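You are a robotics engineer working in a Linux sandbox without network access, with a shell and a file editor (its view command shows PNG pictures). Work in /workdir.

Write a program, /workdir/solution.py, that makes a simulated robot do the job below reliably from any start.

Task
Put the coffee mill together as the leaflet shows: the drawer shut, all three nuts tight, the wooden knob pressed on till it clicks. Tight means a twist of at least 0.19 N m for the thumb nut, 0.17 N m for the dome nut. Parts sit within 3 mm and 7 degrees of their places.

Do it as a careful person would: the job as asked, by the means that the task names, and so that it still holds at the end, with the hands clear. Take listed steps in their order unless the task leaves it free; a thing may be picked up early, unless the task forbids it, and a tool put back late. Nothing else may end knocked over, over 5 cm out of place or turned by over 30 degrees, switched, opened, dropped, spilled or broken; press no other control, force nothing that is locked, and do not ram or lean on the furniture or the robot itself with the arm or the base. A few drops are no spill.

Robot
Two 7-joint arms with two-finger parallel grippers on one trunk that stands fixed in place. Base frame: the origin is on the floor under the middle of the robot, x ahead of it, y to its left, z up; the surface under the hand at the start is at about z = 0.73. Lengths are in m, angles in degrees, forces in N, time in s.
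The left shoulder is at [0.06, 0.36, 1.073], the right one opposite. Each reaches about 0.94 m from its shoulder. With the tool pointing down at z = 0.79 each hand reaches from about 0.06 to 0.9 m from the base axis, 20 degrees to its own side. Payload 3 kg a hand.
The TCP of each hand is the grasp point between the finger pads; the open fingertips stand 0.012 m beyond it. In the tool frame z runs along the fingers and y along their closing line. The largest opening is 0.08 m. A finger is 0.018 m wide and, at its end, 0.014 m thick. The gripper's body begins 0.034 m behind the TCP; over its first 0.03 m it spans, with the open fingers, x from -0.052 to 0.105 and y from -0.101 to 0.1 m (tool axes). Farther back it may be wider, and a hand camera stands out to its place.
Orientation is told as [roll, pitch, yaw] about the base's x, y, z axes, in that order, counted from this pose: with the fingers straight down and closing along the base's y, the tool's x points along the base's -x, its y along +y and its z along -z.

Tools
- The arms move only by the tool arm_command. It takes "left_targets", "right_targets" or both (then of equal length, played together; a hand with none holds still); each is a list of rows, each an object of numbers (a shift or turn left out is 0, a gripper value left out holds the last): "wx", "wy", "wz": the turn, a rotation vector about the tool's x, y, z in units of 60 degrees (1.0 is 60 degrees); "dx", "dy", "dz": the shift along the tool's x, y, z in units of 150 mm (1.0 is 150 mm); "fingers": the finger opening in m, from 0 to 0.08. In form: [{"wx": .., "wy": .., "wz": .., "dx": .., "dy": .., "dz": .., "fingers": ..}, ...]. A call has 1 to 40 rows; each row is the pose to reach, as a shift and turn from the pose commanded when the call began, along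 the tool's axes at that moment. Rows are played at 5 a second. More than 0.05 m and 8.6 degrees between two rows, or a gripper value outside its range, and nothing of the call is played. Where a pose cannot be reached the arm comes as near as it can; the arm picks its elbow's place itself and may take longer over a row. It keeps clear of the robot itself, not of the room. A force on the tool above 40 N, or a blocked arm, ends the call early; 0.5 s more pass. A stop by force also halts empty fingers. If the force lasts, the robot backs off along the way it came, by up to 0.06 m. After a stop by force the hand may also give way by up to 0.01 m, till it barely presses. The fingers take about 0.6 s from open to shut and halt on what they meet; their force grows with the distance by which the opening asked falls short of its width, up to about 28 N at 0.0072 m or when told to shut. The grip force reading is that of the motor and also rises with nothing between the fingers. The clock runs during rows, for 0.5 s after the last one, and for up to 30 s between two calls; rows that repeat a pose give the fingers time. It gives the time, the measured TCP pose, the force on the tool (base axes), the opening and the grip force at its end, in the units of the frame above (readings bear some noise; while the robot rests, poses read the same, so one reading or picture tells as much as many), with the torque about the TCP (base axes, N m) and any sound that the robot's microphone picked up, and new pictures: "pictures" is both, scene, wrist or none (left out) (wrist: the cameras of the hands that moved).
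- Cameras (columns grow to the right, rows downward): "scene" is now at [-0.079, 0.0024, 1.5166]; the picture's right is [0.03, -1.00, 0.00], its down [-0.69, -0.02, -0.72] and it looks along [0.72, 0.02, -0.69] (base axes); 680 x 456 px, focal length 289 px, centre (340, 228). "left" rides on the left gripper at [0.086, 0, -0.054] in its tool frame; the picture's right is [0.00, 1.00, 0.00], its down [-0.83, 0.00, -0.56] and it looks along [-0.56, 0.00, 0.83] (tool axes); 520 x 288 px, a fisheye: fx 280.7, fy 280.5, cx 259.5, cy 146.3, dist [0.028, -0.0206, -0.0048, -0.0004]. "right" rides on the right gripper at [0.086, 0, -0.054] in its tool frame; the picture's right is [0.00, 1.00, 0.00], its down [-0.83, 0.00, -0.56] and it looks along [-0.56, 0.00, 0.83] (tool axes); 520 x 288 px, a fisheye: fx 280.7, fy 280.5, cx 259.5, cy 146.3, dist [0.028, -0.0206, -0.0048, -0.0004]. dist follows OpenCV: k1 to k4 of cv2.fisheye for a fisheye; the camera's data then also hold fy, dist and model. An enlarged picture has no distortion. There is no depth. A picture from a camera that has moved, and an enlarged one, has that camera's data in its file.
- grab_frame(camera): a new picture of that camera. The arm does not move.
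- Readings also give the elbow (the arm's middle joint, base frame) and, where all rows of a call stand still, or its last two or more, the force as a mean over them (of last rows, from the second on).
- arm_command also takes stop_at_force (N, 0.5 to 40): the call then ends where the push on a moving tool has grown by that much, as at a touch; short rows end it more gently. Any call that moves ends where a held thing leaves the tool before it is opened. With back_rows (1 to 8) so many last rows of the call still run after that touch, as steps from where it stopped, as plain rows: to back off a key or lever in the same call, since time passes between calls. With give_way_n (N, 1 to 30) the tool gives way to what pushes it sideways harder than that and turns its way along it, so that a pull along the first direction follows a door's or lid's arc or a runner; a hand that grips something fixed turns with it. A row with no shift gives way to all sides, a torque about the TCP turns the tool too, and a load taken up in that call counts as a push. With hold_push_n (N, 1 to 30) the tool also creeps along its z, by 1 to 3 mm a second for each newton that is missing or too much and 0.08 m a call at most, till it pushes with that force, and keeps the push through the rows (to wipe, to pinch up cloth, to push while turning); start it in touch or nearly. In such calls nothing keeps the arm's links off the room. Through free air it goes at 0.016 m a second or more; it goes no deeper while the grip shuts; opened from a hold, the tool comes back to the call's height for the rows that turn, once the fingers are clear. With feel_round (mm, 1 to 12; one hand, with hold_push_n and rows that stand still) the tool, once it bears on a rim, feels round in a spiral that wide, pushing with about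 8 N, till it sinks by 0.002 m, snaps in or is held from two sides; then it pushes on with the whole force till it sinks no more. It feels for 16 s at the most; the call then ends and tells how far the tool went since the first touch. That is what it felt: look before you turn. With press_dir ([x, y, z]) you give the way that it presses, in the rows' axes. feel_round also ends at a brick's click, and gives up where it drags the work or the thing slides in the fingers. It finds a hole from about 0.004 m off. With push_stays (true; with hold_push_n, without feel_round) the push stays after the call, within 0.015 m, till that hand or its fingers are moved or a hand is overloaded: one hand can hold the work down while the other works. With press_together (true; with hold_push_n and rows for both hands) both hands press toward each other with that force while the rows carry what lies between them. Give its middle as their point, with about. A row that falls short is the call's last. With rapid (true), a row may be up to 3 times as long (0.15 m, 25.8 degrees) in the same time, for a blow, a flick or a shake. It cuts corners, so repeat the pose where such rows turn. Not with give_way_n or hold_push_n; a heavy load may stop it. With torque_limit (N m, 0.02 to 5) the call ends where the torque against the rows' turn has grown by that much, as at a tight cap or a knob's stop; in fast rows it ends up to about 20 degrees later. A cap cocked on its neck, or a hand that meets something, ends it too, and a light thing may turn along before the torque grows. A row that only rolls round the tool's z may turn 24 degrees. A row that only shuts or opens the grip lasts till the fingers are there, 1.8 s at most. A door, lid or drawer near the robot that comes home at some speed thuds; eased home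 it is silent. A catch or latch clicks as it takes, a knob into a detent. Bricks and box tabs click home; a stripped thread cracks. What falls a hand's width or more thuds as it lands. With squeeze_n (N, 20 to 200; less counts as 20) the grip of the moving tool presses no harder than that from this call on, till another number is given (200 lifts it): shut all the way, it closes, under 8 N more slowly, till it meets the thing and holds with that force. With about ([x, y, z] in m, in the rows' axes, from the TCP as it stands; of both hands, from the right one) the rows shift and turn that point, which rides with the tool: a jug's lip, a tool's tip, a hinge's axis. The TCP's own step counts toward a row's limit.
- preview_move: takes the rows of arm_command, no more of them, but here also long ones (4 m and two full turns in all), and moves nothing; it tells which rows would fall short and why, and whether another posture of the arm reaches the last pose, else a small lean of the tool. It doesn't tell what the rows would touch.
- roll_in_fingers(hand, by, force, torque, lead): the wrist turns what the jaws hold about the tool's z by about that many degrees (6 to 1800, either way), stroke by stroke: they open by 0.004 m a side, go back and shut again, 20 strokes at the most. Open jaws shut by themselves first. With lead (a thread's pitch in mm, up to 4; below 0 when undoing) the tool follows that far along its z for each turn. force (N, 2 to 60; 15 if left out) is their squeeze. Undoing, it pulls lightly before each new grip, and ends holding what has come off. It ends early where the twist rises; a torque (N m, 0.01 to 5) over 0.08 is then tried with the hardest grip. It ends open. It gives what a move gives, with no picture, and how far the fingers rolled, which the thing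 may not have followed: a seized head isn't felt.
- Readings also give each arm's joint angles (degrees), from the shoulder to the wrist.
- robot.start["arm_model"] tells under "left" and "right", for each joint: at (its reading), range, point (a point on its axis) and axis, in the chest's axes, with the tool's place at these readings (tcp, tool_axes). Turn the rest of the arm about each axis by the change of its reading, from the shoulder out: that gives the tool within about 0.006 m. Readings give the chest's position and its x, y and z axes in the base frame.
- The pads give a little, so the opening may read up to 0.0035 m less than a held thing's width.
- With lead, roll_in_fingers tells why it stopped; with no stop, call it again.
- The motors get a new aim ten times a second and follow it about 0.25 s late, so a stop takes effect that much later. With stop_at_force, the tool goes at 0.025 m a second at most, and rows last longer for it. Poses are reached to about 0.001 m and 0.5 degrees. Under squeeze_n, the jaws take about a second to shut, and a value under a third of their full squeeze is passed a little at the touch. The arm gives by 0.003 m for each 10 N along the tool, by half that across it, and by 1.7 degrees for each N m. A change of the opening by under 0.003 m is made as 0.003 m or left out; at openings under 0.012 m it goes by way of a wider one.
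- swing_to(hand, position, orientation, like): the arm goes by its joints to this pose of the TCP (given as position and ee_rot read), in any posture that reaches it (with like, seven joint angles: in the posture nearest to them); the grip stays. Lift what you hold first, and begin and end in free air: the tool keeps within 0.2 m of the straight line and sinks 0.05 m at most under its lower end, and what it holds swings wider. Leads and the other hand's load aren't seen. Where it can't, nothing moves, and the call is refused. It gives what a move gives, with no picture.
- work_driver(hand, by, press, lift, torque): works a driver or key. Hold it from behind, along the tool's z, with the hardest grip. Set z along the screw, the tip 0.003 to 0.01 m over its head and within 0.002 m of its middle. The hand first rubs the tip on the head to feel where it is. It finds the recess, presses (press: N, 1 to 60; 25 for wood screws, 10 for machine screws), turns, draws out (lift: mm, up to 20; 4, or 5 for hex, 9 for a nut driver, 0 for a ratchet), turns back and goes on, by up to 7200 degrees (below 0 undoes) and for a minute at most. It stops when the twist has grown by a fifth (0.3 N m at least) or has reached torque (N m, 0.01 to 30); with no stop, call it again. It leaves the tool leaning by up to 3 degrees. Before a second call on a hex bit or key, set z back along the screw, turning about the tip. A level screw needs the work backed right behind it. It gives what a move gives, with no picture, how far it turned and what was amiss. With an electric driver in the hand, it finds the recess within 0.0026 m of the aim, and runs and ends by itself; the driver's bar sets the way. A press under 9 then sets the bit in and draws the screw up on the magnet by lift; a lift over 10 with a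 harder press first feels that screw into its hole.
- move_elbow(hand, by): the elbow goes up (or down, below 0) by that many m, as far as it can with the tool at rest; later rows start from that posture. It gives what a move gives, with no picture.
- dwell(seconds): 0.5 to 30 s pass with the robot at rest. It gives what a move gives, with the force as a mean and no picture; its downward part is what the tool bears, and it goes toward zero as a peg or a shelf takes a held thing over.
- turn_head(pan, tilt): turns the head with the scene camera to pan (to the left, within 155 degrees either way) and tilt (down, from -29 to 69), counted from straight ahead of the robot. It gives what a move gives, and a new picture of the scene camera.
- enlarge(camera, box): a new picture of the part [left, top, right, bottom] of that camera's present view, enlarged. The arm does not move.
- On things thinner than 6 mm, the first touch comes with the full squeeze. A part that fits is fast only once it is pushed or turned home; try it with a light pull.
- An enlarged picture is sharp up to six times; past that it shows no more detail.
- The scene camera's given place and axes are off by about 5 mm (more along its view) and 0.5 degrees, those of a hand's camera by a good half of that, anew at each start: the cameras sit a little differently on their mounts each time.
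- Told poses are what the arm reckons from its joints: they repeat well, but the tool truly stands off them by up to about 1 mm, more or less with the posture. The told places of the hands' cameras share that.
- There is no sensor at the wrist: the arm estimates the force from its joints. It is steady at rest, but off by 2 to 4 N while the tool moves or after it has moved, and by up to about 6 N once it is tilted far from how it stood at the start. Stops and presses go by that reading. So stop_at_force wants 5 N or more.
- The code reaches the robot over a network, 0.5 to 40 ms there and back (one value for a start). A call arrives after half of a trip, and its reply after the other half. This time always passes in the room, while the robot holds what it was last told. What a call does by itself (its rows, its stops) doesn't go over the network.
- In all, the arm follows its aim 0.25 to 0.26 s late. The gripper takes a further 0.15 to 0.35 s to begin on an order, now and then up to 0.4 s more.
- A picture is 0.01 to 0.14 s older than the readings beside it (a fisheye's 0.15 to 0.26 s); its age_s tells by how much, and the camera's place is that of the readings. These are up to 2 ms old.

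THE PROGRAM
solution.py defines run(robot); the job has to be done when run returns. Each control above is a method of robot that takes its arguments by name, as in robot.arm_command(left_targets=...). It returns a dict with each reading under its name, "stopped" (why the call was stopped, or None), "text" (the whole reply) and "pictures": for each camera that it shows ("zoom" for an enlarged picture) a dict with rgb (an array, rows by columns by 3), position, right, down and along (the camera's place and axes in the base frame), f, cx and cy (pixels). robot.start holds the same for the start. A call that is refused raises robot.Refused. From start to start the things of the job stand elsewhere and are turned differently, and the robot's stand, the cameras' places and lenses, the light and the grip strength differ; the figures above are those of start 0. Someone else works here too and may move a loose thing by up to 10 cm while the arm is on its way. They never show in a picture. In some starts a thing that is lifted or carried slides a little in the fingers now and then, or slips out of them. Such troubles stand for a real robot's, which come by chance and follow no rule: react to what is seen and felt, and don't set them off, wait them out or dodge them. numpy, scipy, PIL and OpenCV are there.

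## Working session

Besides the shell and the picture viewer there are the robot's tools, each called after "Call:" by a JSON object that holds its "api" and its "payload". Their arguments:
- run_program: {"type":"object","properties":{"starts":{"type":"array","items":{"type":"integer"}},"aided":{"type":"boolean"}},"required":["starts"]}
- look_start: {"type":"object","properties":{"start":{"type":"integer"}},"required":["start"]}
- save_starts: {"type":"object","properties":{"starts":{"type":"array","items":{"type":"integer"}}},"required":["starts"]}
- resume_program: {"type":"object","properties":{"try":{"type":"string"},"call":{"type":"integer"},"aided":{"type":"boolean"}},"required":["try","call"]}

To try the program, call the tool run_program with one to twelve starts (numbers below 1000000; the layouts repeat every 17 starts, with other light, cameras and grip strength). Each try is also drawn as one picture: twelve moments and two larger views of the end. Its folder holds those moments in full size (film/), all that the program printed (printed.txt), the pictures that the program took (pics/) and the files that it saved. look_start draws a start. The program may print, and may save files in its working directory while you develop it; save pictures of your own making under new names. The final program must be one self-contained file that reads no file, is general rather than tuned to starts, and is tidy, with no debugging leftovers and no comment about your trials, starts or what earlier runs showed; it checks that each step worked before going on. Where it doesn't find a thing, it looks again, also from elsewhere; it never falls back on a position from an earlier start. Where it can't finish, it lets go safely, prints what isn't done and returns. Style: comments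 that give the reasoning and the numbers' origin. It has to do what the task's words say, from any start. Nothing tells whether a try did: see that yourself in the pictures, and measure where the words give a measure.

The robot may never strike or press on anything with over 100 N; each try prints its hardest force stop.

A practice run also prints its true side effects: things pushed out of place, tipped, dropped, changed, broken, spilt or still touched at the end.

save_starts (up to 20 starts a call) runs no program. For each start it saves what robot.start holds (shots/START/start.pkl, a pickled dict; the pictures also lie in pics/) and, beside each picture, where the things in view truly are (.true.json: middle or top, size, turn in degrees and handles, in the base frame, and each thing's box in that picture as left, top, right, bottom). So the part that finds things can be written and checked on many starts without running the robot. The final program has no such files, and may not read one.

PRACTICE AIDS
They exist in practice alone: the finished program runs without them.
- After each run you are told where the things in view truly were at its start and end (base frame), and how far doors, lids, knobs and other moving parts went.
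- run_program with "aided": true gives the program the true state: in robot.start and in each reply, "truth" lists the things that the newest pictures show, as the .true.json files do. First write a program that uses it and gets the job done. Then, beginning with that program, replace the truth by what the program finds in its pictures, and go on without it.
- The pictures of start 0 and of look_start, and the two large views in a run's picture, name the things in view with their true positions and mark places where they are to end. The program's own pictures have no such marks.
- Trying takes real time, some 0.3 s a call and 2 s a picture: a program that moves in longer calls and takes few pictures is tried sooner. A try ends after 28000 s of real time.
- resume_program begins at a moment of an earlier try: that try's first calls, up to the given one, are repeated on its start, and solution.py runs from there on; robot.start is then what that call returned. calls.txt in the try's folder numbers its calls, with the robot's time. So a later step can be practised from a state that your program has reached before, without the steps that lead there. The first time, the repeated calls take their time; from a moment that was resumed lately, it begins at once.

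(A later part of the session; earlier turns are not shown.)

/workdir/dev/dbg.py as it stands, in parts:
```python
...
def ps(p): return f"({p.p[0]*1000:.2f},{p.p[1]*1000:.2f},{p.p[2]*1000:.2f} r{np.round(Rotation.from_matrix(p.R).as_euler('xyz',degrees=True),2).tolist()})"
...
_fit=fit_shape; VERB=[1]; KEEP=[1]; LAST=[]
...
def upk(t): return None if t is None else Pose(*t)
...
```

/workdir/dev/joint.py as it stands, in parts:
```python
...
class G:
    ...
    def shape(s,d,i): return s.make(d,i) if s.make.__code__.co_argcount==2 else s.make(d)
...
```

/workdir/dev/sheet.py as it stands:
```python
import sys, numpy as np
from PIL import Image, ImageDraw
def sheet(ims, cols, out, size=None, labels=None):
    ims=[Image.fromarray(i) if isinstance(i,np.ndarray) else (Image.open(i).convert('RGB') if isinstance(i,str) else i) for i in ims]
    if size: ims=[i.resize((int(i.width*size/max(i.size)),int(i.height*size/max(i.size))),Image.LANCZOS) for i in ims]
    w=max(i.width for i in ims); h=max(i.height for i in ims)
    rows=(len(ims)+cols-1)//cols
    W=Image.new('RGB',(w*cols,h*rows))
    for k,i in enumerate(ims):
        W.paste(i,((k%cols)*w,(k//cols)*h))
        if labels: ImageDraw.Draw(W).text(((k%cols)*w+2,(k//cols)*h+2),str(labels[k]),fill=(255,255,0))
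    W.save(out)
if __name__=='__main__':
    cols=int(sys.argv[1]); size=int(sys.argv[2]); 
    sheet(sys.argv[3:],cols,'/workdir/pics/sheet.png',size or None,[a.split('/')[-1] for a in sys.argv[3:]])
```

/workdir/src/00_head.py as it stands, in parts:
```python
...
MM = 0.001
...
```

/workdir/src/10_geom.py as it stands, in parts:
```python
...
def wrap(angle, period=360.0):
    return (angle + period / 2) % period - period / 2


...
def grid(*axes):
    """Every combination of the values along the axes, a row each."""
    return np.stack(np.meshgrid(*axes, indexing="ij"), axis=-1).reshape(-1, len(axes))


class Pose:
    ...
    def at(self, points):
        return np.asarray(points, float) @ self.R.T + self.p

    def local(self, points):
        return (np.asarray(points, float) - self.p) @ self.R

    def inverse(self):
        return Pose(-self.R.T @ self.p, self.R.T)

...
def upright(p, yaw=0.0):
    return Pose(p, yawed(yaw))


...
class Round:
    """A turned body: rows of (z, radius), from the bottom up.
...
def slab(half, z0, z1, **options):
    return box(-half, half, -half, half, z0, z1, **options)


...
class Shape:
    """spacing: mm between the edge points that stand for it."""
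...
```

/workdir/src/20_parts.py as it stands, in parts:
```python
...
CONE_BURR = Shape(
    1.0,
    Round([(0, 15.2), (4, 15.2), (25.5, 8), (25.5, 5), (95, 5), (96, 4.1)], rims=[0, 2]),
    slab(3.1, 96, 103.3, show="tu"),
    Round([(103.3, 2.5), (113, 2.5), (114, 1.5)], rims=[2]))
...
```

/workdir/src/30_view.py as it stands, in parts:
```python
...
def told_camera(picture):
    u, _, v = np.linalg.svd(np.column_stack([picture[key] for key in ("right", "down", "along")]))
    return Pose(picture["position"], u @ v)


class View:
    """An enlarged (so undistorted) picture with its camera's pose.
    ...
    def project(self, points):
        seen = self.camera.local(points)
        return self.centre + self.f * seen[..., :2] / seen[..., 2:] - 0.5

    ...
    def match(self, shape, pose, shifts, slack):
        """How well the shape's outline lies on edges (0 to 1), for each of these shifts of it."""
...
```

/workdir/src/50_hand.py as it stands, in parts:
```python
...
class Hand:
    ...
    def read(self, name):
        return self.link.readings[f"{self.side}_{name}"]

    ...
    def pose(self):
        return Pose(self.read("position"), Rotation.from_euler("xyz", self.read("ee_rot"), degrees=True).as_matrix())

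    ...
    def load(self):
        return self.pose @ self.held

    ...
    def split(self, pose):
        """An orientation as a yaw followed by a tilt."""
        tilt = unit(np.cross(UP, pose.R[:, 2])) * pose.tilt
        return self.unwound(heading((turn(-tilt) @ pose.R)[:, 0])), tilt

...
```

```bash
cd /workdir; sed -n '/^#8/,$p' runs/030_start15/printed.txt | cut -c1-200 | grep -v '^ *$' | sed -n '10,90p'
```

```text
  fit[73] case (649.70,40.29,729.78 r[0.0, 0.0, -0.29]) d[0.04, 0.09, 0.14] sup[0.96]
  load[74] thumb nut (0.38,0.04,-22.90 r[0.06, -0.13, 21.4]) seen d [-1.06, -0.19, 0.57] [-0.75, 1.1, -0.01] [0.89, 0.84, 0.91] SLID gap 0.0236
  lowered thumb nut: 0.92 above, F [0.9, -0.9, 2.3]
  fit[75] case (650.57,39.83,729.37 r[0.0, 0.0, -0.65]) d[1.91, -0.37, -0.27] sup[0.89, 0.92]
  fit[76] case (650.57,39.83,729.37 r[0.0, 0.0, -0.64]) d[0.91, -0.37, -0.27] sup[0.89, 0.92]
  elbow right [0.34, -0.29, 1.23] -> [0.33, -0.28, 1.24] 1.4s
  fit[77] thumb (699.93,-10.69,826.21 r[0.0, 0.0, 0.0]) d[-0.07, 0.05, 0.34] sup[0.8]
  fit[78] thumb (699.89,-10.45,824.86 r[0.0, 0.0, 0.0]) d[-0.11, 0.29, -0.01] sup[0.75]
  fit[79] thumb (699.90,-10.74,824.01 r[0.0, 0.0, 0.0]) d[-0.1, 0.0, -0.36] sup[0.77]
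  fit[80] thumb (700.01,-10.51,823.03 r[0.0, 0.0, 0.0]) d[0.0, 0.23, -0.34] sup[0.78]
  fit[81] thumb (700.09,-10.42,821.83 r[0.0, 0.0, 0.0]) d[0.09, 0.32, -0.04] sup[0.76]
  fit[82] thumb (700.02,-10.83,820.90 r[0.0, 0.0, 0.0]) d[0.02, -0.1, -0.47] sup[0.78]
  fit[83] thumb (700.00,-10.35,820.16 r[0.0, 0.0, 0.0]) d[0.0, 0.38, -0.21] sup[0.76]
  roll 80.0 None
  fit[84] thumb (699.90,-10.57,819.91 r[0.0, 0.0, 0.0]) d[-0.1, 0.17, -0.46] sup[0.73]
  roll 11.0 the twist at the wrist rose to the torque asked for
  fit[85] case (650.53,39.41,729.49 r[0.0, 0.0, -0.75]) d[-0.04, -0.42, 0.12] sup[0.87]
  fit[86] case (650.53,39.41,729.49 r[0.0, 0.0, -0.75]) d[-0.04, -0.41, 0.12] sup[0.88]
  fit[87] thumb (700.45,-10.83,820.19 r[0.0, 0.0, -0.75]) d[0.58, 0.41, 0.7] sup[0.88]
   T thumb nut [0.699, -0.01, 0.831] yaw 189.0 tilt 0 [0.82, 0.842]
   T thumb nut [0.601, 0.091, 0.831] yaw 34.0 tilt 0 [0.82, 0.842]
   T mill case [0.65, 0.04, 0.78] yaw -1.0 tilt 0 [0.73, 0.831]
== state 8 call 406 t 793.5 cpu 66
#9 fitting the brass bush
  fit[88] cone (650.65,39.70,792.99 r[0.0, 0.0, 1.33]) d[0.13, 0.29, 0.5] sup[0.86, 0.75]
  fit[89] cone (650.65,39.70,792.99 r[0.0, 0.0, 1.33]) d[0.13, 0.29, 0.5] sup[0.86, 0.75]
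  take brass bush right t805 (759.49,-93.36,749.00 r[0.0, 0.0, -9.13])
  fit[90] bush (759.42,-93.36,729.56 r[0.0, 0.0, 0.0]) d[0.93, -0.01, -0.44] sup[0.91, 0.98]
  fit[91] bush (759.42,-93.36,729.55 r[0.0, 0.0, 0.0]) d[-0.07, -0.0, -0.45] sup[0.91, 0.98]
  fit[92] bush (760.06,-93.50,729.41 r[0.0, 0.0, 0.0]) d[0.64, -0.14, -0.14] sup[0.97]
  taken gap 0.0201 44.0
  fit[93] case (650.32,39.54,729.32 r[0.0, 0.0, -0.75]) d[-0.21, 0.13, -0.17] sup[0.99]
  load[94] brass bush (0.20,0.03,-19.35 r[0.11, 0.08, 8.9]) seen d [0.24, -0.32, -0.12] [-0.4, 0.42, 0.01] [0.92, 0.92, 0.92]  gap 0.0201
  lowered brass bush: -0.13 above, F [1.7, -0.6, 1.8]
  fit[95] bush (651.50,39.97,855.91 r[0.0, 0.0, 38.9]) d[0.84, 0.27, -1.07] sup[0.96]
   T brass bush [0.65, 0.04, 0.863] yaw 19.0 tilt 0 [0.857, 0.87]
   T mill case [0.65, 0.04, 0.78] yaw -1.0 tilt 0 [0.73, 0.831]
== state 9 call 432 t 838.4 cpu 68
#10 fitting the setting ring
  fit[96] cone (650.68,39.80,792.93 r[0.0, 0.0, 3.76]) d[0.03, 0.1, -0.06] sup[0.91, 0.75]
  fit[97] cone (650.68,39.80,792.93 r[0.0, 0.0, 3.76]) d[0.03, 0.1, -0.06] sup[0.91, 0.75]
  take setting ring right t846 (713.65,-263.09,743.50 r[0.0, 0.0, 23.43])
  fit[98] ring (714.11,-263.00,730.26 r[0.0, 0.0, 0.0]) d[0.45, 0.09, 0.26] sup[0.72, 0.7]
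  fit[99] ring (714.11,-263.00,730.26 r[0.0, 0.0, 0.0]) d[0.45, 0.09, 0.26] sup[0.72, 0.7]
  fit[100] ring (714.44,-263.03,729.80 r[0.0, 0.0, 0.0]) d[0.33, -0.03, -0.46] sup[0.73]
  taken gap 0.0327 44.2
  fit[101] case (650.44,39.80,729.44 r[0.0, 0.0, -0.75]) d[-0.09, 0.39, -0.04] sup[0.97]
  load[102] setting ring (-0.45,0.00,-13.94 r[-0.08, 0.18, -23.7]) seen d [0.12, -0.26, -0.18] [-0.1, 0.11, 0.0] [0.77, 0.77, 0.77]  gap 0.0327
  STOP r t889 (650.80,39.70,884.20 r[-0.1, -0.1, 30.0]) F[-0.1, -0.5, 0.9] T[0.05, 0.03, -0.06] gap 0.0327 43.4 stopped in row 8 (right hand): the force on the tool changed by as much as was asked; th
  lowered setting ring: 0.33 above, F [-0.1, -0.5, 0.9]
  fit[103] ring (650.98,39.97,869.88 r[0.0, 0.0, 6.3]) d[0.3, 0.16, -0.04] sup[0.76]
   T setting ring [0.65, 0.04, 0.874] yaw 28.0 tilt 0 [0.87, 0.878]
   T mill case [0.65, 0.04, 0.78] yaw -1.0 tilt 0 [0.73, 0.831]
== state 10 call 471 t 892.9 cpu 69
#11 fitting the steel collar
  elbow right [0.24, -0.17, 1.27] -> [0.25, -0.19, 1.27] 1.1s
  fit[104] cone (650.51,39.67,792.66 r[0.0, 0.0, 6.57]) d[0.82, -0.13, -0.27] sup[0.85, 0.72]
  fit[105] cone (650.51,39.68,792.67 r[0.0, 0.0, 6.61]) d[-0.18, -0.13, -0.26] sup[0.84, 0.72]
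  take steel collar right t901 (721.63,-352.47,743.50 r[0.0, 0.0, 30.65])
  elbow right [0.34, -0.3, 1.23] -> [0.34, -0.32, 1.24] 1.0s
  fit[106] collar (721.93,-352.83,729.69 r[0.0, 0.0, 0.0]) d[0.3, -1.35, -0.31] sup[0.99, 0.96]
  fit[107] collar (721.93,-352.83,729.69 r[0.0, 0.0, 0.0]) d[0.3, -0.35, -0.31] sup[0.99, 0.96]
  fit[108] collar (724.21,-351.50,727.77 r[0.0, 0.0, 0.0]) d[2.28, 1.33, -1.91] sup[0.97]
the steel collar was not where it should be; trying again
  RECOVER t914 call 484
   T steel collar [0.722, -0.352, 0.735] yaw -13.0 tilt 0 [0.73, 0.74]
  survey t939 []
  fit[114] cone (650.70,39.65,792.89 r[0.0, 0.0, 8.27]) d[0.45, 0.03, -0.28] sup[0.83, 0.68]
  fit[115] cone (650.70,39.65,792.89 r[0.0, 0.0, 8.24]) d[1.45, -0.97, -0.28] sup[0.83, 0.68]
  take steel collar right t951 (721.00,-352.29,743.50 r[0.0, 0.0, 30.67])
  elbow right [0.32, -0.29, 1.26] -> [0.3, -0.25, 1.27] 1.5s
  fit[116] collar (722.08,-352.72,730.07 r[0.0, 0.0, 0.0]) d[0.08, -0.43, 0.07] sup[0.92, 0.9]
  fit[117] collar (722.08,-352.72,730.07 r[0.0, 0.0, 0.0]) d[1.08, -0.43, 0.07] sup[0.93, 0.9]
  fit[118] collar (723.98,-351.49,728.05 r[0.0, 0.0, 0.0]) d[1.9, 1.23, -2.03] sup[0.97]
the steel collar was not where it should be; trying again
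  RECOVER t964 call 525
   T steel collar [0.722, -0.352, 0.735] yaw -13.0 tilt 0 [0.73, 0.74]
  survey t989 []
  elbow right [0.31, -0.27, 1.27] -> [0.3, -0.25, 1.27] 1.1s
  fit[124] cone (650.59,39.50,792.75 r[0.0, 0.0, 9.89]) d[0.15, -0.16, -0.14] sup[0.87, 0.74]
  fit[125] cone (650.59,39.50,792.75 r[0.0, 0.0, 9.89]) d[0.15, -0.16, -0.14] sup[0.87, 0.74]
```

```bash
cd /workdir; cat runs/030_start12/printed.txt | cut -c1-220 | grep -v '^ *$' | head -40; ls runs/030_start12 | grep '^v' | tr '\n' ' '
```

```text
#0 finding the parts
  survey t15 ['case 5', 'ring burr 5', 'cone burr 5', 'brass bush 6', 'setting ring 6', 'steel collar 5', 'crank 7', 'dome nut 6', 'wooden knob 6']
  elbow left [0.32, 0.35, 1.27] -> [0.31, 0.34, 1.28] 1.0s
  elbow left [0.27, 0.4, 1.32] -> [0.25, 0.34, 1.34] 1.3s
  fit[5] drawer (592.66,134.18,730.00 r[0.0, 0.0, 12.76]) d[-0.73, -1.38, 0.0] sup[0.93, 0.92, 0.75, 0.86, 0.9] mount (0.30,-1.08,-0.81 r[-0.05, -0.12, -0.02])
  elbow right [0.32, -0.32, 1.27] -> [0.31, -0.31, 1.28] 0.9s
  elbow right [0.32, -0.37, 1.27] -> [0.27, -0.26, 1.3] 1.6s
  fit[6] ring (587.41,-110.47,730.00 r[-0.0, 0.0, -0.0]) d[-1.85, -0.34, 0.0] sup[0.2, 0.18, 0.12, 0.14, 0.1] mount (-0.75,1.69,4.52 r[0.16, -0.09, -0.04])
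the ring burr was not where it should be; trying again
  RECOVER t108 call 55
   T ring burr [0.637, -0.132, 0.742] yaw -12.0 tilt 0 [0.73, 0.754]
  survey t130 ['ring burr 5', 'cone burr 5', 'brass bush 5', 'setting ring 5', 'steel collar 5', 'crank 7', 'dome nut 6', 'wooden knob 5']
  survey t151 ['ring burr 5', 'cone burr 5', 'brass bush 6', 'setting ring 6', 'steel collar 6', 'crank 7', 'dome nut 5', 'wooden knob 6']
  elbow right [0.28, -0.35, 1.32] -> [0.27, -0.33, 1.32] 0.9s
  fit[16] ring (638.46,-126.81,730.00 r[0.01, -0.0, 0.0]) d[1.21, -0.37, 0.0] sup[0.93, 0.17, 0.17, 0.31, 0.18] mount (1.10,0.97,-1.17 r[0.25, -0.13, -0.34])
the ring burr was not where it should be; trying again
  RECOVER t184 call 118
   T ring burr [0.637, -0.132, 0.742] yaw -12.0 tilt 0 [0.73, 0.754]
  survey t205 ['ring burr 5', 'cone burr 5', 'brass bush 6', 'setting ring 6', 'steel collar 6', 'crank 7', 'dome nut 6', 'wooden knob 6']
  survey t226 ['ring burr 5', 'cone burr 5', 'brass bush 6', 'setting ring 6', 'steel collar 6', 'crank 7', 'dome nut 6', 'wooden knob 6']
  elbow right [0.31, -0.35, 1.28] -> [0.3, -0.32, 1.29] 1.0s
  elbow right [0.28, -0.36, 1.32] -> [0.24, -0.29, 1.33] 1.5s
  fit[26] ring (638.71,-126.91,730.00 r[0.01, -0.0, -0.0]) d[1.67, -0.23, 0.0] sup[0.91, 0.13, 0.17, 0.24, 0.17] mount (1.61,1.22,-1.05 r[0.31, -0.26, -0.3])
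the ring burr was not where it should be; trying again
  RECOVER t260 call 182
   T ring burr [0.637, -0.132, 0.742] yaw -12.0 tilt 0 [0.73, 0.754]
  survey t281 ['ring burr 5', 'cone burr 5', 'brass bush 6', 'setting ring 6', 'steel collar 6', 'crank 7', 'dome nut 6', 'wooden knob 6']
  survey t301 ['ring burr 5', 'cone burr 5', 'brass bush 6', 'setting ring 6', 'steel collar 5', 'crank 7', 'dome nut 5', 'wooden knob 6']
  elbow right [0.26, -0.21, 1.29] -> [0.27, -0.23, 1.29] 1.0s
  elbow right [0.27, -0.35, 1.32] -> [0.26, -0.32, 1.33] 1.0s
  fit[36] ring (638.95,-126.99,730.00 r[0.01, -0.0, -0.0]) d[1.87, -0.1, 0.0] sup[0.92, 0.18, 0.17, 0.24, 0.18] mount (1.51,0.86,-0.77 r[0.17, -0.1, -0.32])
the ring burr was not where it should be; trying again
  RECOVER t335 call 246
   T ring burr [0.637, -0.132, 0.742] yaw -12.0 tilt 0 [0.73, 0.754]
  survey t356 ['ring burr 5', 'cone burr 5', 'brass bush 5', 'setting ring 6', 'steel collar 5', 'crank 6', 'dome nut 5', 'wooden knob 5']
  survey t377 ['ring burr 5', 'cone burr 5', 'brass bush 6', 'setting ring 6', 'steel collar 6', 'crank 7', 'dome nut 5', 'wooden knob 6']
  elbow right [0.31, -0.34, 1.29] -> [0.3, -0.32, 1.29] 1.0s
  elbow right [0.27, -0.35, 1.32] -> [0.26, -0.33, 1.33] 1.0s
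  fit[46] ring (638.47,-126.62,730.00 r[0.0, -0.01, 0.0]) d[0.56, -0.14, 0.0] sup[0.88, 0.16, 0.17, 0.26, 0.19] mount (0.83,-0.76,-1.04 r[-0.21, 0.02, -0.02])
Traceback (most recent call last):
v001_plan.jpg v002_plan.jpg v003_plan.jpg v004_plan.jpg v005_drawer.jpg v006_ring.jpg v007_recover.jpg v008_plan.jpg v009_plan.jpg v010_plan.jpg v011_plan.jpg v012_plan.jpg v013_plan.jpg v014_plan.jpg v015_plan.jpg v016_ring.jpg v017_recover.jpg v018_plan.jpg v019_plan.jpg v020_plan.jpg v021_plan.jpg v022_plan.jpg v023_plan.jpg v024_plan.jpg v025_plan.jpg v026_ring.jpg v027_recover.jpg v028_plan.jpg v029_plan.jpg v030_plan.jpg v031_plan.jpg v032_plan.jpg v033_plan.jpg v034_plan.jpg v035_plan.jpg v036_ring.jpg v037_recover.jpg v038_plan.jpg v039_plan.jpg v040_plan.jpg v041_plan.jpg v042_plan.jpg v043_plan.jpg v044_plan.jpg v045_plan.jpg v046_ring.jpg v047_fail.jpg v048_end.jpg 
```

```bash
cd /workdir; for s in 0 1 15; do echo start $s; grep -E "T cone burr|fit.* cone" runs/030_start$s/printed.txt | cut -c1-130; done; head -c 1500 runs/030_start15/calls.txt; ls runs/030_start15 | grep cone
```

```text
start 0
#5 fitting the cone burr
  fit[33] cone (603.95,-199.23,730.07 r[0.0, 0.0, 0.85]) d[0.46, -0.37, 0.07] sup[0.79, 0.79]
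  fit[34] cone (603.95,-199.24,730.07 r[0.0, 0.0, 0.85]) d[0.45, -0.37, 0.07] sup[0.79, 0.79]
  fit[35] cone (604.40,-198.85,729.75 r[0.0, 0.0, 0.85]) d[0.45, 0.38, -0.32] sup[0.77]
  fit[38] cone (653.08,90.47,793.30 r[0.0, 0.0, -0.13]) d[0.23, -0.04, 0.74] sup[0.88]
   T cone burr [0.653, 0.09, 0.85] yaw 0.0 tilt 0 [0.793, 0.907]
  fit[138] cone (663.50,102.45,793.15 r[0.0, 0.0, -14.53]) d[0.39, 0.55, 0.42] sup[0.89, 0.84]
  fit[139] cone (663.50,102.45,793.15 r[0.0, 0.0, -14.53]) d[0.39, 0.55, 0.42] sup[0.89, 0.84]
  fit[146] cone (663.38,103.30,793.35 r[0.0, 0.0, -13.25]) d[-0.12, -0.15, 0.19] sup[0.96, 0.85]
  fit[147] cone (663.38,103.30,793.35 r[0.0, 0.0, -13.29]) d[-0.12, 0.85, 0.2] sup[0.96, 0.85]
  fit[149] cone (663.31,103.14,793.18 r[0.0, 0.0, -11.39]) d[0.93, -0.17, -0.17] sup[0.94, 0.84]
  fit[150] cone (663.32,103.13,793.18 r[0.0, 0.0, -11.4]) d[-0.07, -0.17, -0.17] sup[0.94, 0.84]
  fit[155] cone (663.28,103.21,792.48 r[0.0, 0.0, -8.63]) d[-0.03, -0.93, -0.7] sup[0.84, 0.73]
  fit[156] cone (663.28,103.21,792.48 r[0.0, 0.0, -8.64]) d[-0.03, 0.07, -0.7] sup[0.84, 0.74]
  fit[160] cone (663.61,103.15,793.32 r[0.0, 0.0, -9.8]) d[-0.26, 0.58, 0.57] sup[0.88, 0.79]
  fit[161] cone (663.61,103.15,793.32 r[0.0, 0.0, -9.76]) d[-1.26, -1.42, 0.58] sup[0.89, 0.79]
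   T cone burr [0.663, 0.103, 0.85] yaw -7.0 tilt 0 [0.793, 0.907]
start 1
#5 fitting the cone burr
  fit[33] cone (585.79,-161.21,730.25 r[0.0, 0.0, -0.0]) d[0.84, -0.16, 0.25] sup[0.76, 0.71]
  fit[34] cone (585.78,-161.21,730.26 r[0.0, 0.0, 0.03]) d[1.83, -1.15, 0.26] sup[0.76, 0.7]
  fit[35] cone (586.32,-161.40,729.84 r[0.0, 0.0, -0.0]) d[0.53, -0.19, -0.41] sup[0.77]
  fit[38] cone (653.02,81.53,792.97 r[0.0, 0.0, -0.33]) d[0.18, 0.19, 0.25] sup[0.73]
   T cone burr [0.653, 0.081, 0.85] yaw -37.0 tilt 0 [0.793, 0.907]
   T cone burr [0.659, 0.121, 0.85] yaw -64.0 tilt 0 [0.793, 0.907]
start 15
#5 fitting the cone burr
  fit[33] cone (645.67,-339.29,730.25 r[0.0, 0.0, 1.08]) d[0.08, 0.19, 0.25] sup[0.73, 0.75]
  fit[34] cone (645.67,-339.29,730.25 r[0.0, 0.0, 1.09]) d[0.08, 0.19, 0.25] sup[0.73, 0.75]
  fit[35] cone (646.05,-339.07,729.97 r[0.0, 0.0, 1.08]) d[0.38, 0.22, -0.28] sup[0.75]
  fit[38] cone (652.01,39.95,793.20 r[0.0, 0.0, -0.18]) d[0.31, 0.18, 0.74] sup[0.85]
   T cone burr [0.651, 0.04, 0.85] yaw 10.0 tilt 0 [0.793, 0.907]
  fit[88] cone (650.65,39.70,792.99 r[0.0, 0.0, 1.33]) d[0.13, 0.29, 0.5] sup[0.86, 0.75]
  fit[89] cone (650.65,39.70,792.99 r[0.0, 0.0, 1.33]) d[0.13, 0.29, 0.5] sup[0.86, 0.75]
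  fit[96] cone (650.68,39.80,792.93 r[0.0, 0.0, 3.76]) d[0.03, 0.1, -0.06] sup[0.91, 0.75]
  fit[97] cone (650.68,39.80,792.93 r[0.0, 0.0, 3.76]) d[0.03, 0.1, -0.06] sup[0.91, 0.75]
  fit[104] cone (650.51,39.67,792.66 r[0.0, 0.0, 6.57]) d[0.82, -0.13, -0.27] sup[0.85, 0.72]
  fit[105] cone (650.51,39.68,792.67 r[0.0, 0.0, 6.61]) d[-0.18, -0.13, -0.26] sup[0.84, 0.72]
  fit[114] cone (650.70,39.65,792.89 r[0.0, 0.0, 8.27]) d[0.45, 0.03, -0.28] sup[0.83, 0.68]
  fit[115] cone (650.70,39.65,792.89 r[0.0, 0.0, 8.24]) d[1.45, -0.97, -0.28] sup[0.83, 0.68]
  fit[124] cone (650.59,39.50,792.75 r[0.0, 0.0, 9.89]) d[0.15, -0.16, -0.14] sup[0.87, 0.74]
  fit[125] cone (650.59,39.50,792.75 r[0.0, 0.0, 9.89]) d[0.15, -0.16, -0.14] sup[0.87, 0.74]
  fit[134] cone (650.78,39.59,792.61 r[0.0, 0.0, 10.86]) d[0.02, -0.03, -0.14] sup[0.86, 0.86]
  fit[135] cone (650.78,39.59,792.61 r[0.0, 0.0, 10.86]) d[0.02, -0.03, -0.14] sup[0.86, 0.86]
  fit[144] cone (650.71,39.52,792.74 r[0.0, 0.0, 11.41]) d[0.72, 0.15, 0.12] sup[0.89, 0.8]
  fit[145] cone (650.71,39.52,792.75 r[0.0, 0.0, 11.44]) d[-0.27, 0.16, 0.14] sup[0.89, 0.82]
   T cone burr [0.65, 0.04, 0.85] yaw 9.0 tilt 0 [0.793, 0.907]
1 2.9 s arm_command
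2 3.0 s enlarge
3 3.0 s enlarge
4 3.0 s enlarge
5 3.1 s enlarge
6 7.4 s arm_command
7 7.4 s enlarge
8 7.4 s enlarge
9 7.4 s enlarge
10 7.5 s enlarge
11 10.0 s arm_command
12 10.0 s enlarge
13 10.1 s enlarge
14 10.1 s enlarge
15 10.1 s enlarge
16 14.3 s arm_command
17 14.3 s enlarge
18 14.4 s enlarge
19 14.4 s enlarge
20 14.4 s enlarge
21 47.5 s arm_command
22 56.1 s arm_command
23 57.0 s arm_command
24 57.0 s enlarge
25 60.5 s arm_command
26 60.5 s enlarge
27 64.0 s arm_command
28 64.1 s enlarge
29 65.1 s move_elbow
30 68.6 s arm_command
31 68.6 s enlarge
32 69.5 s arm_command
33 70.5 s move_elbow
34 74.6 s arm_command
35 74.6 s enlarge
36 76.4 s arm_command
37 79.0 s arm_command
38 86.0 s arm_command
39 86.0 s enlarge
40 86.7 s arm_command
41 90.6 s arm_command
42 90.6 s enlarge
43 91.5 s arm_command
44 92.4 s move_elbow
45 96.3 s arm_command
46 96.3 s enlarge
47 97.1 s arm_command
48 98.1 s move_elbow
49 102.0 s arm_command
50 102.0 s enlarge
51 103.0 s arm_command
52 104.1 s move_elbow
53 108.2 s arm_command
54 108.2 s enlarge
55 118.3 s arm_command
56 120.8 s arm_command
57 125.7 s arm_command
58 125.7 s enlarge
59 128.4 s arm_command
60 128.4 s enlarge
61 130.2 s arm_command
62 131.2 s arm_command
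63 132.1 s arm_command
64 133.0 s arm_command
65 135.1 s arm_command
66 136.2 s arm_command
67 137.0 s arm_command
68 139.3 s arm_command
69 144.6 s arm_command
70 144.6 s enlarge
71 147.4 s arm_command
72 147.4 s enlarge
73 149.4 s arm_command
74 150.3 s arv033_cone.jpg
v034_cone.jpg
v035_cone.jpg
v038_cone.jpg
v088_cone.jpg
v089_cone.jpg
v096_cone.jpg
v097_cone.jpg
v104_cone.jpg
v105_cone.jpg
v114_cone.jpg
v115_cone.jpg
v124_cone.jpg
v125_cone.jpg
v134_cone.jpg
v135_cone.jpg
v144_cone.jpg
v145_cone.jpg
```

```bash
cd /workdir; python3 dev/sheet.py 3 500 runs/030_start15/v088_cone.jpg runs/030_start15/v104_cone.jpg runs/030_start15/v144_cone.jpg runs/030_start0/v138_cone.jpg runs/030_start0/v160_cone.jpg runs/030_start15/v108_collar.jpg; ls runs/030_start15/pics | wc -l; ls runs/030_start15/pics | tail -4
```

```text
448
701_zoom.json
701_zoom.png
702_zoom.json
702_zoom.png
```

View /workdir/pics/sheet.png

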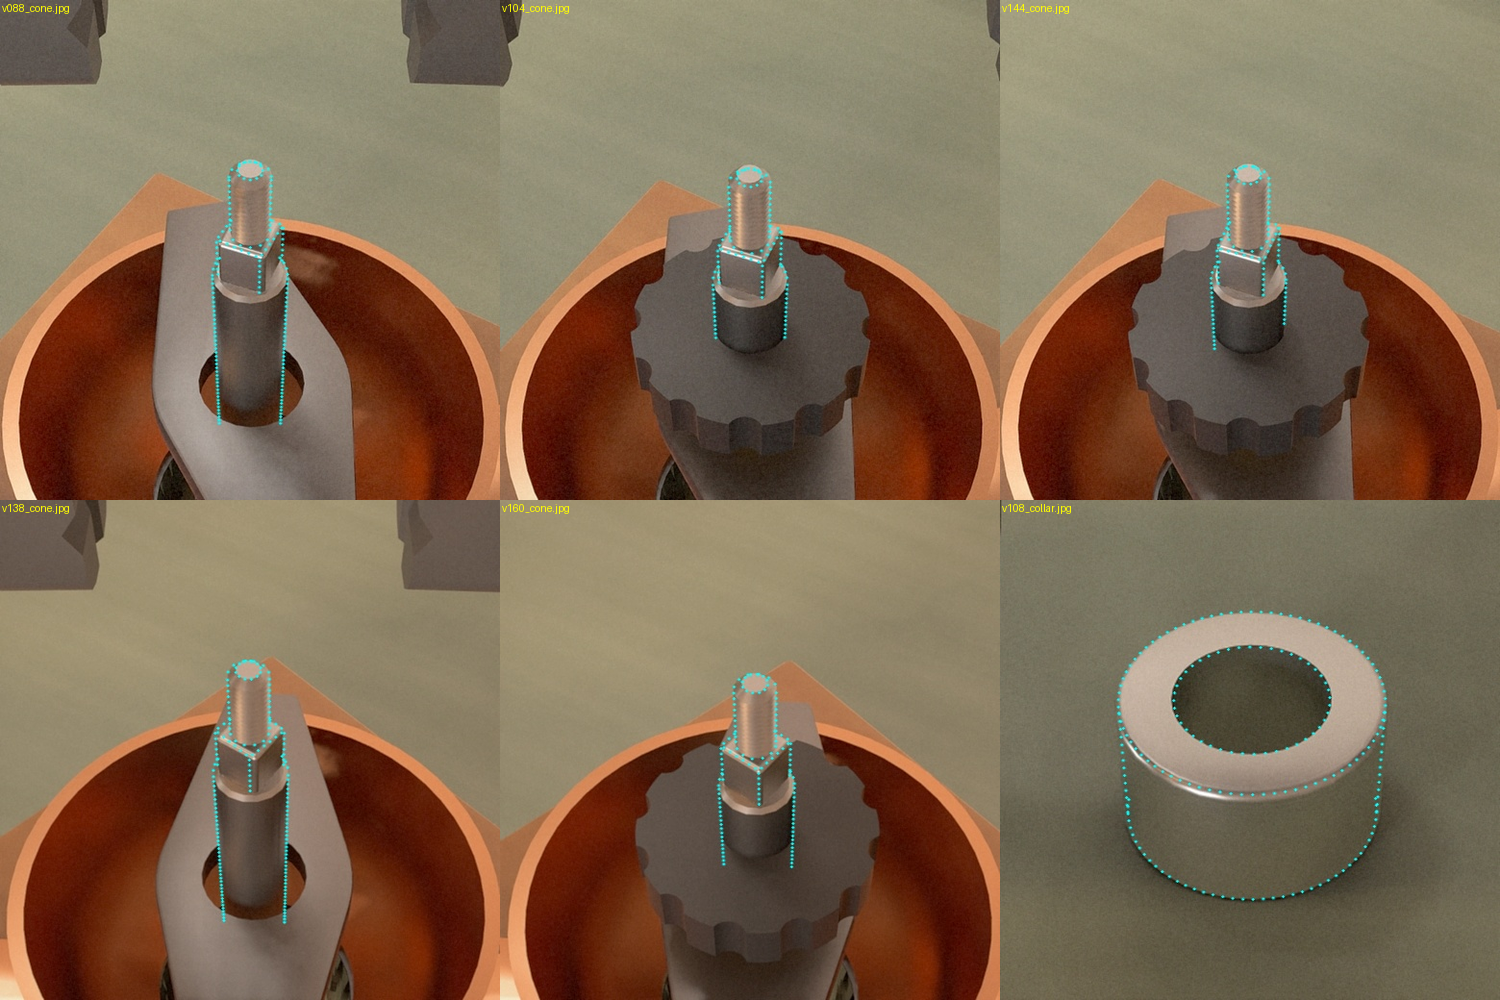

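```bash
cd /workdir; for f in runs/0*/printed.txt; do if grep -q "left the tool\|LOST" $f; then echo == $f; grep -B6 -A4 -m2 "left the tool\|LOST" $f | grep -E "take |taken|LOST|left the tool|   T |KEY" | cut -c1-170; fi; done; cat dev/c2.py dev/off.py; cat runs/030_start15/pics/701_zoom.json | head -c 600
```

```text
== runs/030_start0/printed.txt
  taken gap 0.0321 28.4
  LOST r t1350 (663.50,103.10,935.40 r[-0.3, 0.2, -6.3]) F[0.0, -0.3, 0.1] T[0.19, 0.07, 0.09] gap 0.0 21.1 stopped in row 6 (right hand): the held thing left the tool; t
   T setting ring [0.663, 0.103, 0.874] yaw -12.0 tilt 0 [0.87, 0.878]
exec(open('/workdir/dev/off.py').read())
import os; os.chdir('/workdir/pics')
st=pickle.load(open('/workdir/runs/027_start1/state_4.pkl','rb'))
eye=upk(st['hands'][1][0]); told=upk(st['hands'][1][5]); VERB[0]=0
def load(n):
    j=json.load(open(f'/workdir/runs/027_start1/pics/{n}_zoom.json')); j['rgb']=cv2.imread(f'/workdir/runs/027_start1/pics/{n}_zoom.png')[...,::-1].copy(); return j
ims=[]
for n in (333,335,344,346,354,356,369):
    j=load(n); f=900
    M=np.array([[f/j['f'],0,110-f/j['f']*j['cx']],[0,f/j['f'],450-f/j['f']*j['cy']]])
    im=cv2.warpAffine(j['rgb'],M,(220,900),flags=cv2.INTER_CUBIC)
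    v=View(dict(rgb=im,f=f,cx=110,cy=450),eye,[])
    _,px,_=v.outline(CONE_BURR,Pose([0,0.0004,-0.0879],yawed(-21)))
    for p in px[::2]: cv2.circle(im,tuple(np.round(p*16).astype(int)),10,(0,255,255),-1,cv2.LINE_AA,4)
    ims.append(im[::-1,::-1,::-1])
cv2.imwrite('c2.png',np.hstack(ims)[100:760])
# offline: the modules and helpers with a fake robot
import sys,glob,pickle,types
exec(''.join(open(f).read() for f in sorted(glob.glob('/workdir/src/[0-9]*.py')))+open('/workdir/dev/dbg.py').read())
import json
def fake(start):
    r=types.SimpleNamespace(); r.start=pickle.load(open(f'/workdir/shots/{start}/start.pkl','rb'))
    T={}
    for f in glob.glob(f'/workdir/shots/{start}/pics/*.true.json')+glob.glob(f'/workdir/shots/{start}/*.true.json'):
        d=json.load(open(f)); d=d if isinstance(d,list) else d.get('things',d)
        for t in d: T[(t['name'],tuple(t['centre']))]=t
    r.start['truth']=list(T.values()); return r
{"position": [-0.0793, 0.0011, 1.5161], "right": [0.0123, -0.9999, 0.0], "down": [-0.694, -0.0085, -0.7199], "along": [0.7199, 0.0089, -0.6941], "f": 648.4, "cx": 317.3, "cy": 223.5, "age_s": 0.093}
```

```bash
cd /workdir; cat > dev/c3.py <<'E'
exec(open('/workdir/dev/off.py').read())
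import os; os.chdir('/workdir/pics'); VERB[0]=0
def views_of(run,state,side=1,first=0):
    st=pickle.load(open(f'/workdir/runs/{run}/state_{state}.pkl','rb'))
    eye=upk(st['hands'][side][0]); told=upk(st['hands'][side][5])
    for f in sorted(glob.glob(f'/workdir/runs/{run}/pics/*_zoom.json')):
        n=int(os.path.basename(f)[:-10].split('_')[0])
        if n<first: continue
        j=json.load(open(f)); j['rgb']=None
        cam=told_camera(j)@told.inverse()@eye
        yield n,j,cam,f[:-4]+'png',st
SQUARE=Shape(0.35,slab(3.1,96,102.8),Round([(102.8,2.5),(114,2.5)],rims=[],outline=False))
if __name__=='__main__':
  for run,state,first in (('030_start15',8,406),('030_start0',9,681)):
    vs=[]
    for n,j,cam,png,st in views_of(run,state,1,first):
        cone=upk(st['parts'][0][0])@upk(st['parts'][3][0]); tip=cone.at([0,0,0.099])
        s=cam.local(tip); 
        if s[2]>0.2 or s[2]<0 or j['f']<800: continue
        j['rgb']=cv2.imread(png)[...,::-1].copy(); v=View(j,cam)
        if np.linalg.norm(v.project(tip)-np.array(j['rgb'].shape[1::-1])/2)<40: vs.append((n,v))
    print(run,[n for n,_ in vs],vs[0][1].rgb.shape,vs[0][1].f)
    for k in range(0,len(vs)-1,2):
        V=[v for _,v in vs[k:k+2]]
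        f0=_fit(V,CONE_BURR,cone,(2,2,.5,0,0,0),2)
        yaws=np.arange(-45,45,3.)
        sc=[np.mean([v.match(SQUARE,upright(f0.pose.p,y),grid([-.3,0,.3],[-.3,0,.3],[-.3,0,.3])*MM,0.12*MM).max() for v in V]) for y in yaws]
        y=yaws[np.argmax(sc)]
        f=_fit(V,SQUARE,upright(f0.pose.p,y),(.3,.3,.5,0,0,10),0.5)
        fs=[_fit(V,SQUARE,upright(f0.pose.p,y),(.3,.3,.5,0,0,20),0.8) for y in range(-45,45,10)]
        print(vs[k][0],'best',y,np.round(max(sc),2),'2nd',np.round(max(s for s,a in zip(sc,yaws) if abs(wrap(a-y,90))>12),2),'fit',ps(f.pose),np.round(f.support,2),[(round(wrap(g.pose.yaw,90)),round(np.mean(g.support),2)) for g in fs])
E
OMP_NUM_THREADS=1 python3 dev/c3.py 2>&1 | sed 's/np.float64//g'
```

```text
030_start15 [453, 455, 480, 482, 520, 523, 563, 565, 605, 608, 648, 650, 690, 692] (520, 520, 3) 1042.7
453 best 9.0 0.83 2nd 0.7 fit (650.73,39.78,792.80 r[0.0, 0.0, 10.42]) [0.68 0.88] [(39, (0.43)), (-39, (0.34)), (-14, (0.43)), (-3, (0.46)), (10, (0.78)), (10, (0.78)), (10, (0.78)), (11, (0.77)), (24, (0.51))]
480 best 9.0 0.83 2nd 0.69 fit (650.79,39.80,792.68 r[0.0, 0.0, 10.46]) [0.6  0.87] [(42, (0.43)), (44, (0.42)), (-16, (0.4)), (-10, (0.5)), (8, (0.7)), (10, (0.73)), (10, (0.73)), (10, (0.67)), (31, (0.52))]
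520 best 9.0 0.84 2nd 0.69 fit (650.72,39.83,792.76 r[0.0, 0.0, 10.95]) [0.78 0.88] [(-45, (0.47)), (-44, (0.48)), (-16, (0.45)), (-13, (0.43)), (11, (0.83)), (11, (0.83)), (11, (0.83)), (11, (0.83)), (20, (0.51))]
563 best 9.0 0.83 2nd 0.71 fit (650.88,39.74,792.65 r[0.0, 0.0, 10.84]) [0.73 0.65] [(42, (0.45)), (-31, (0.47)), (-22, (0.47)), (-4, (0.51)), (9, (0.78)), (10, (0.78)), (11, (0.71)), (11, (0.71)), (31, (0.55))]
605 best 9.0 0.83 2nd 0.7 fit (650.64,39.55,792.70 r[0.0, 0.0, 10.85]) [0.69 0.9 ] [(45, (0.45)), (-44, (0.45)), (-18, (0.42)), (5, (0.67)), (10, (0.8)), (11, (0.8)), (11, (0.8)), (11, (0.8)), (19, (0.58))]
648 best 9.0 0.83 2nd 0.67 fit (650.87,39.72,792.85 r[0.0, 0.0, 10.45]) [0.76 0.69] [(44, (0.43)), (-45, (0.4)), (-20, (0.42)), (-7, (0.5)), (10, (0.68)), (11, (0.73)), (11, (0.73)), (11, (0.71)), (31, (0.55))]
690 best 9.0 0.83 2nd 0.66 fit (650.83,39.70,793.12 r[0.0, 0.0, 10.09]) [0.79 0.72] [(-43, (0.49)), (-43, (0.45)), (-25, (0.48)), (1, (0.55)), (10, (0.77)), (10, (0.76)), (10, (0.76)), (10, (0.75)), (29, (0.44))]
030_start0 [694, 696, 738, 740, 750, 752, 768, 770, 820, 822] (520, 520, 3) 1039.8
694 best -3.0 0.81 2nd 0.63 fit (663.33,102.69,792.90 r[0.0, 0.0, -4.04]) [0.85 0.88] [(-37, (0.55)), (-21, (0.57)), (-8, (0.82)), (-4, (0.86)), (-4, (0.84)), (-4, (0.86)), (-4, (0.83)), (5, (0.65)), (37, (0.43))]
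738 best -3.0 0.83 2nd 0.71 fit (663.42,103.55,792.82 r[0.0, 0.0, -5.87]) [0.85 0.86] [(-38, (0.53)), (-17, (0.68)), (-12, (0.84)), (-11, (0.82)), (-6, (0.85)), (-6, (0.85)), (-6, (0.84)), (19, (0.48)), (32, (0.47))]
750 best -3.0 0.82 2nd 0.69 fit (663.34,103.48,793.12 r[0.0, 0.0, -6.14]) [0.81 0.9 ] [(-38, (0.58)), (-23, (0.61)), (-12, (0.85)), (-6, (0.87)), (-6, (0.85)), (-6, (0.85)), (-5, (0.86)), (22, (0.46)), (-43, (0.51))]
768 best -3.0 0.84 2nd 0.7 fit (663.27,103.30,793.05 r[0.0, 0.0, -5.17]) [0.67 0.77] [(-29, (0.46)), (-25, (0.5)), (-12, (0.69)), (-6, (0.72)), (-5, (0.73)), (-5, (0.72)), (-3, (0.75)), (17, (0.43)), (41, (0.4))]
820 best -6.0 0.81 2nd 0.58 fit (663.48,103.53,792.64 r[0.0, 0.0, -6.74]) [0.88 0.84] [(-32, (0.59)), (-29, (0.58)), (-11, (0.82)), (-7, (0.85)), (-7, (0.86)), (-6, (0.85)), (-3, (0.86)), (15, (0.5)), (45, (0.48))]
```

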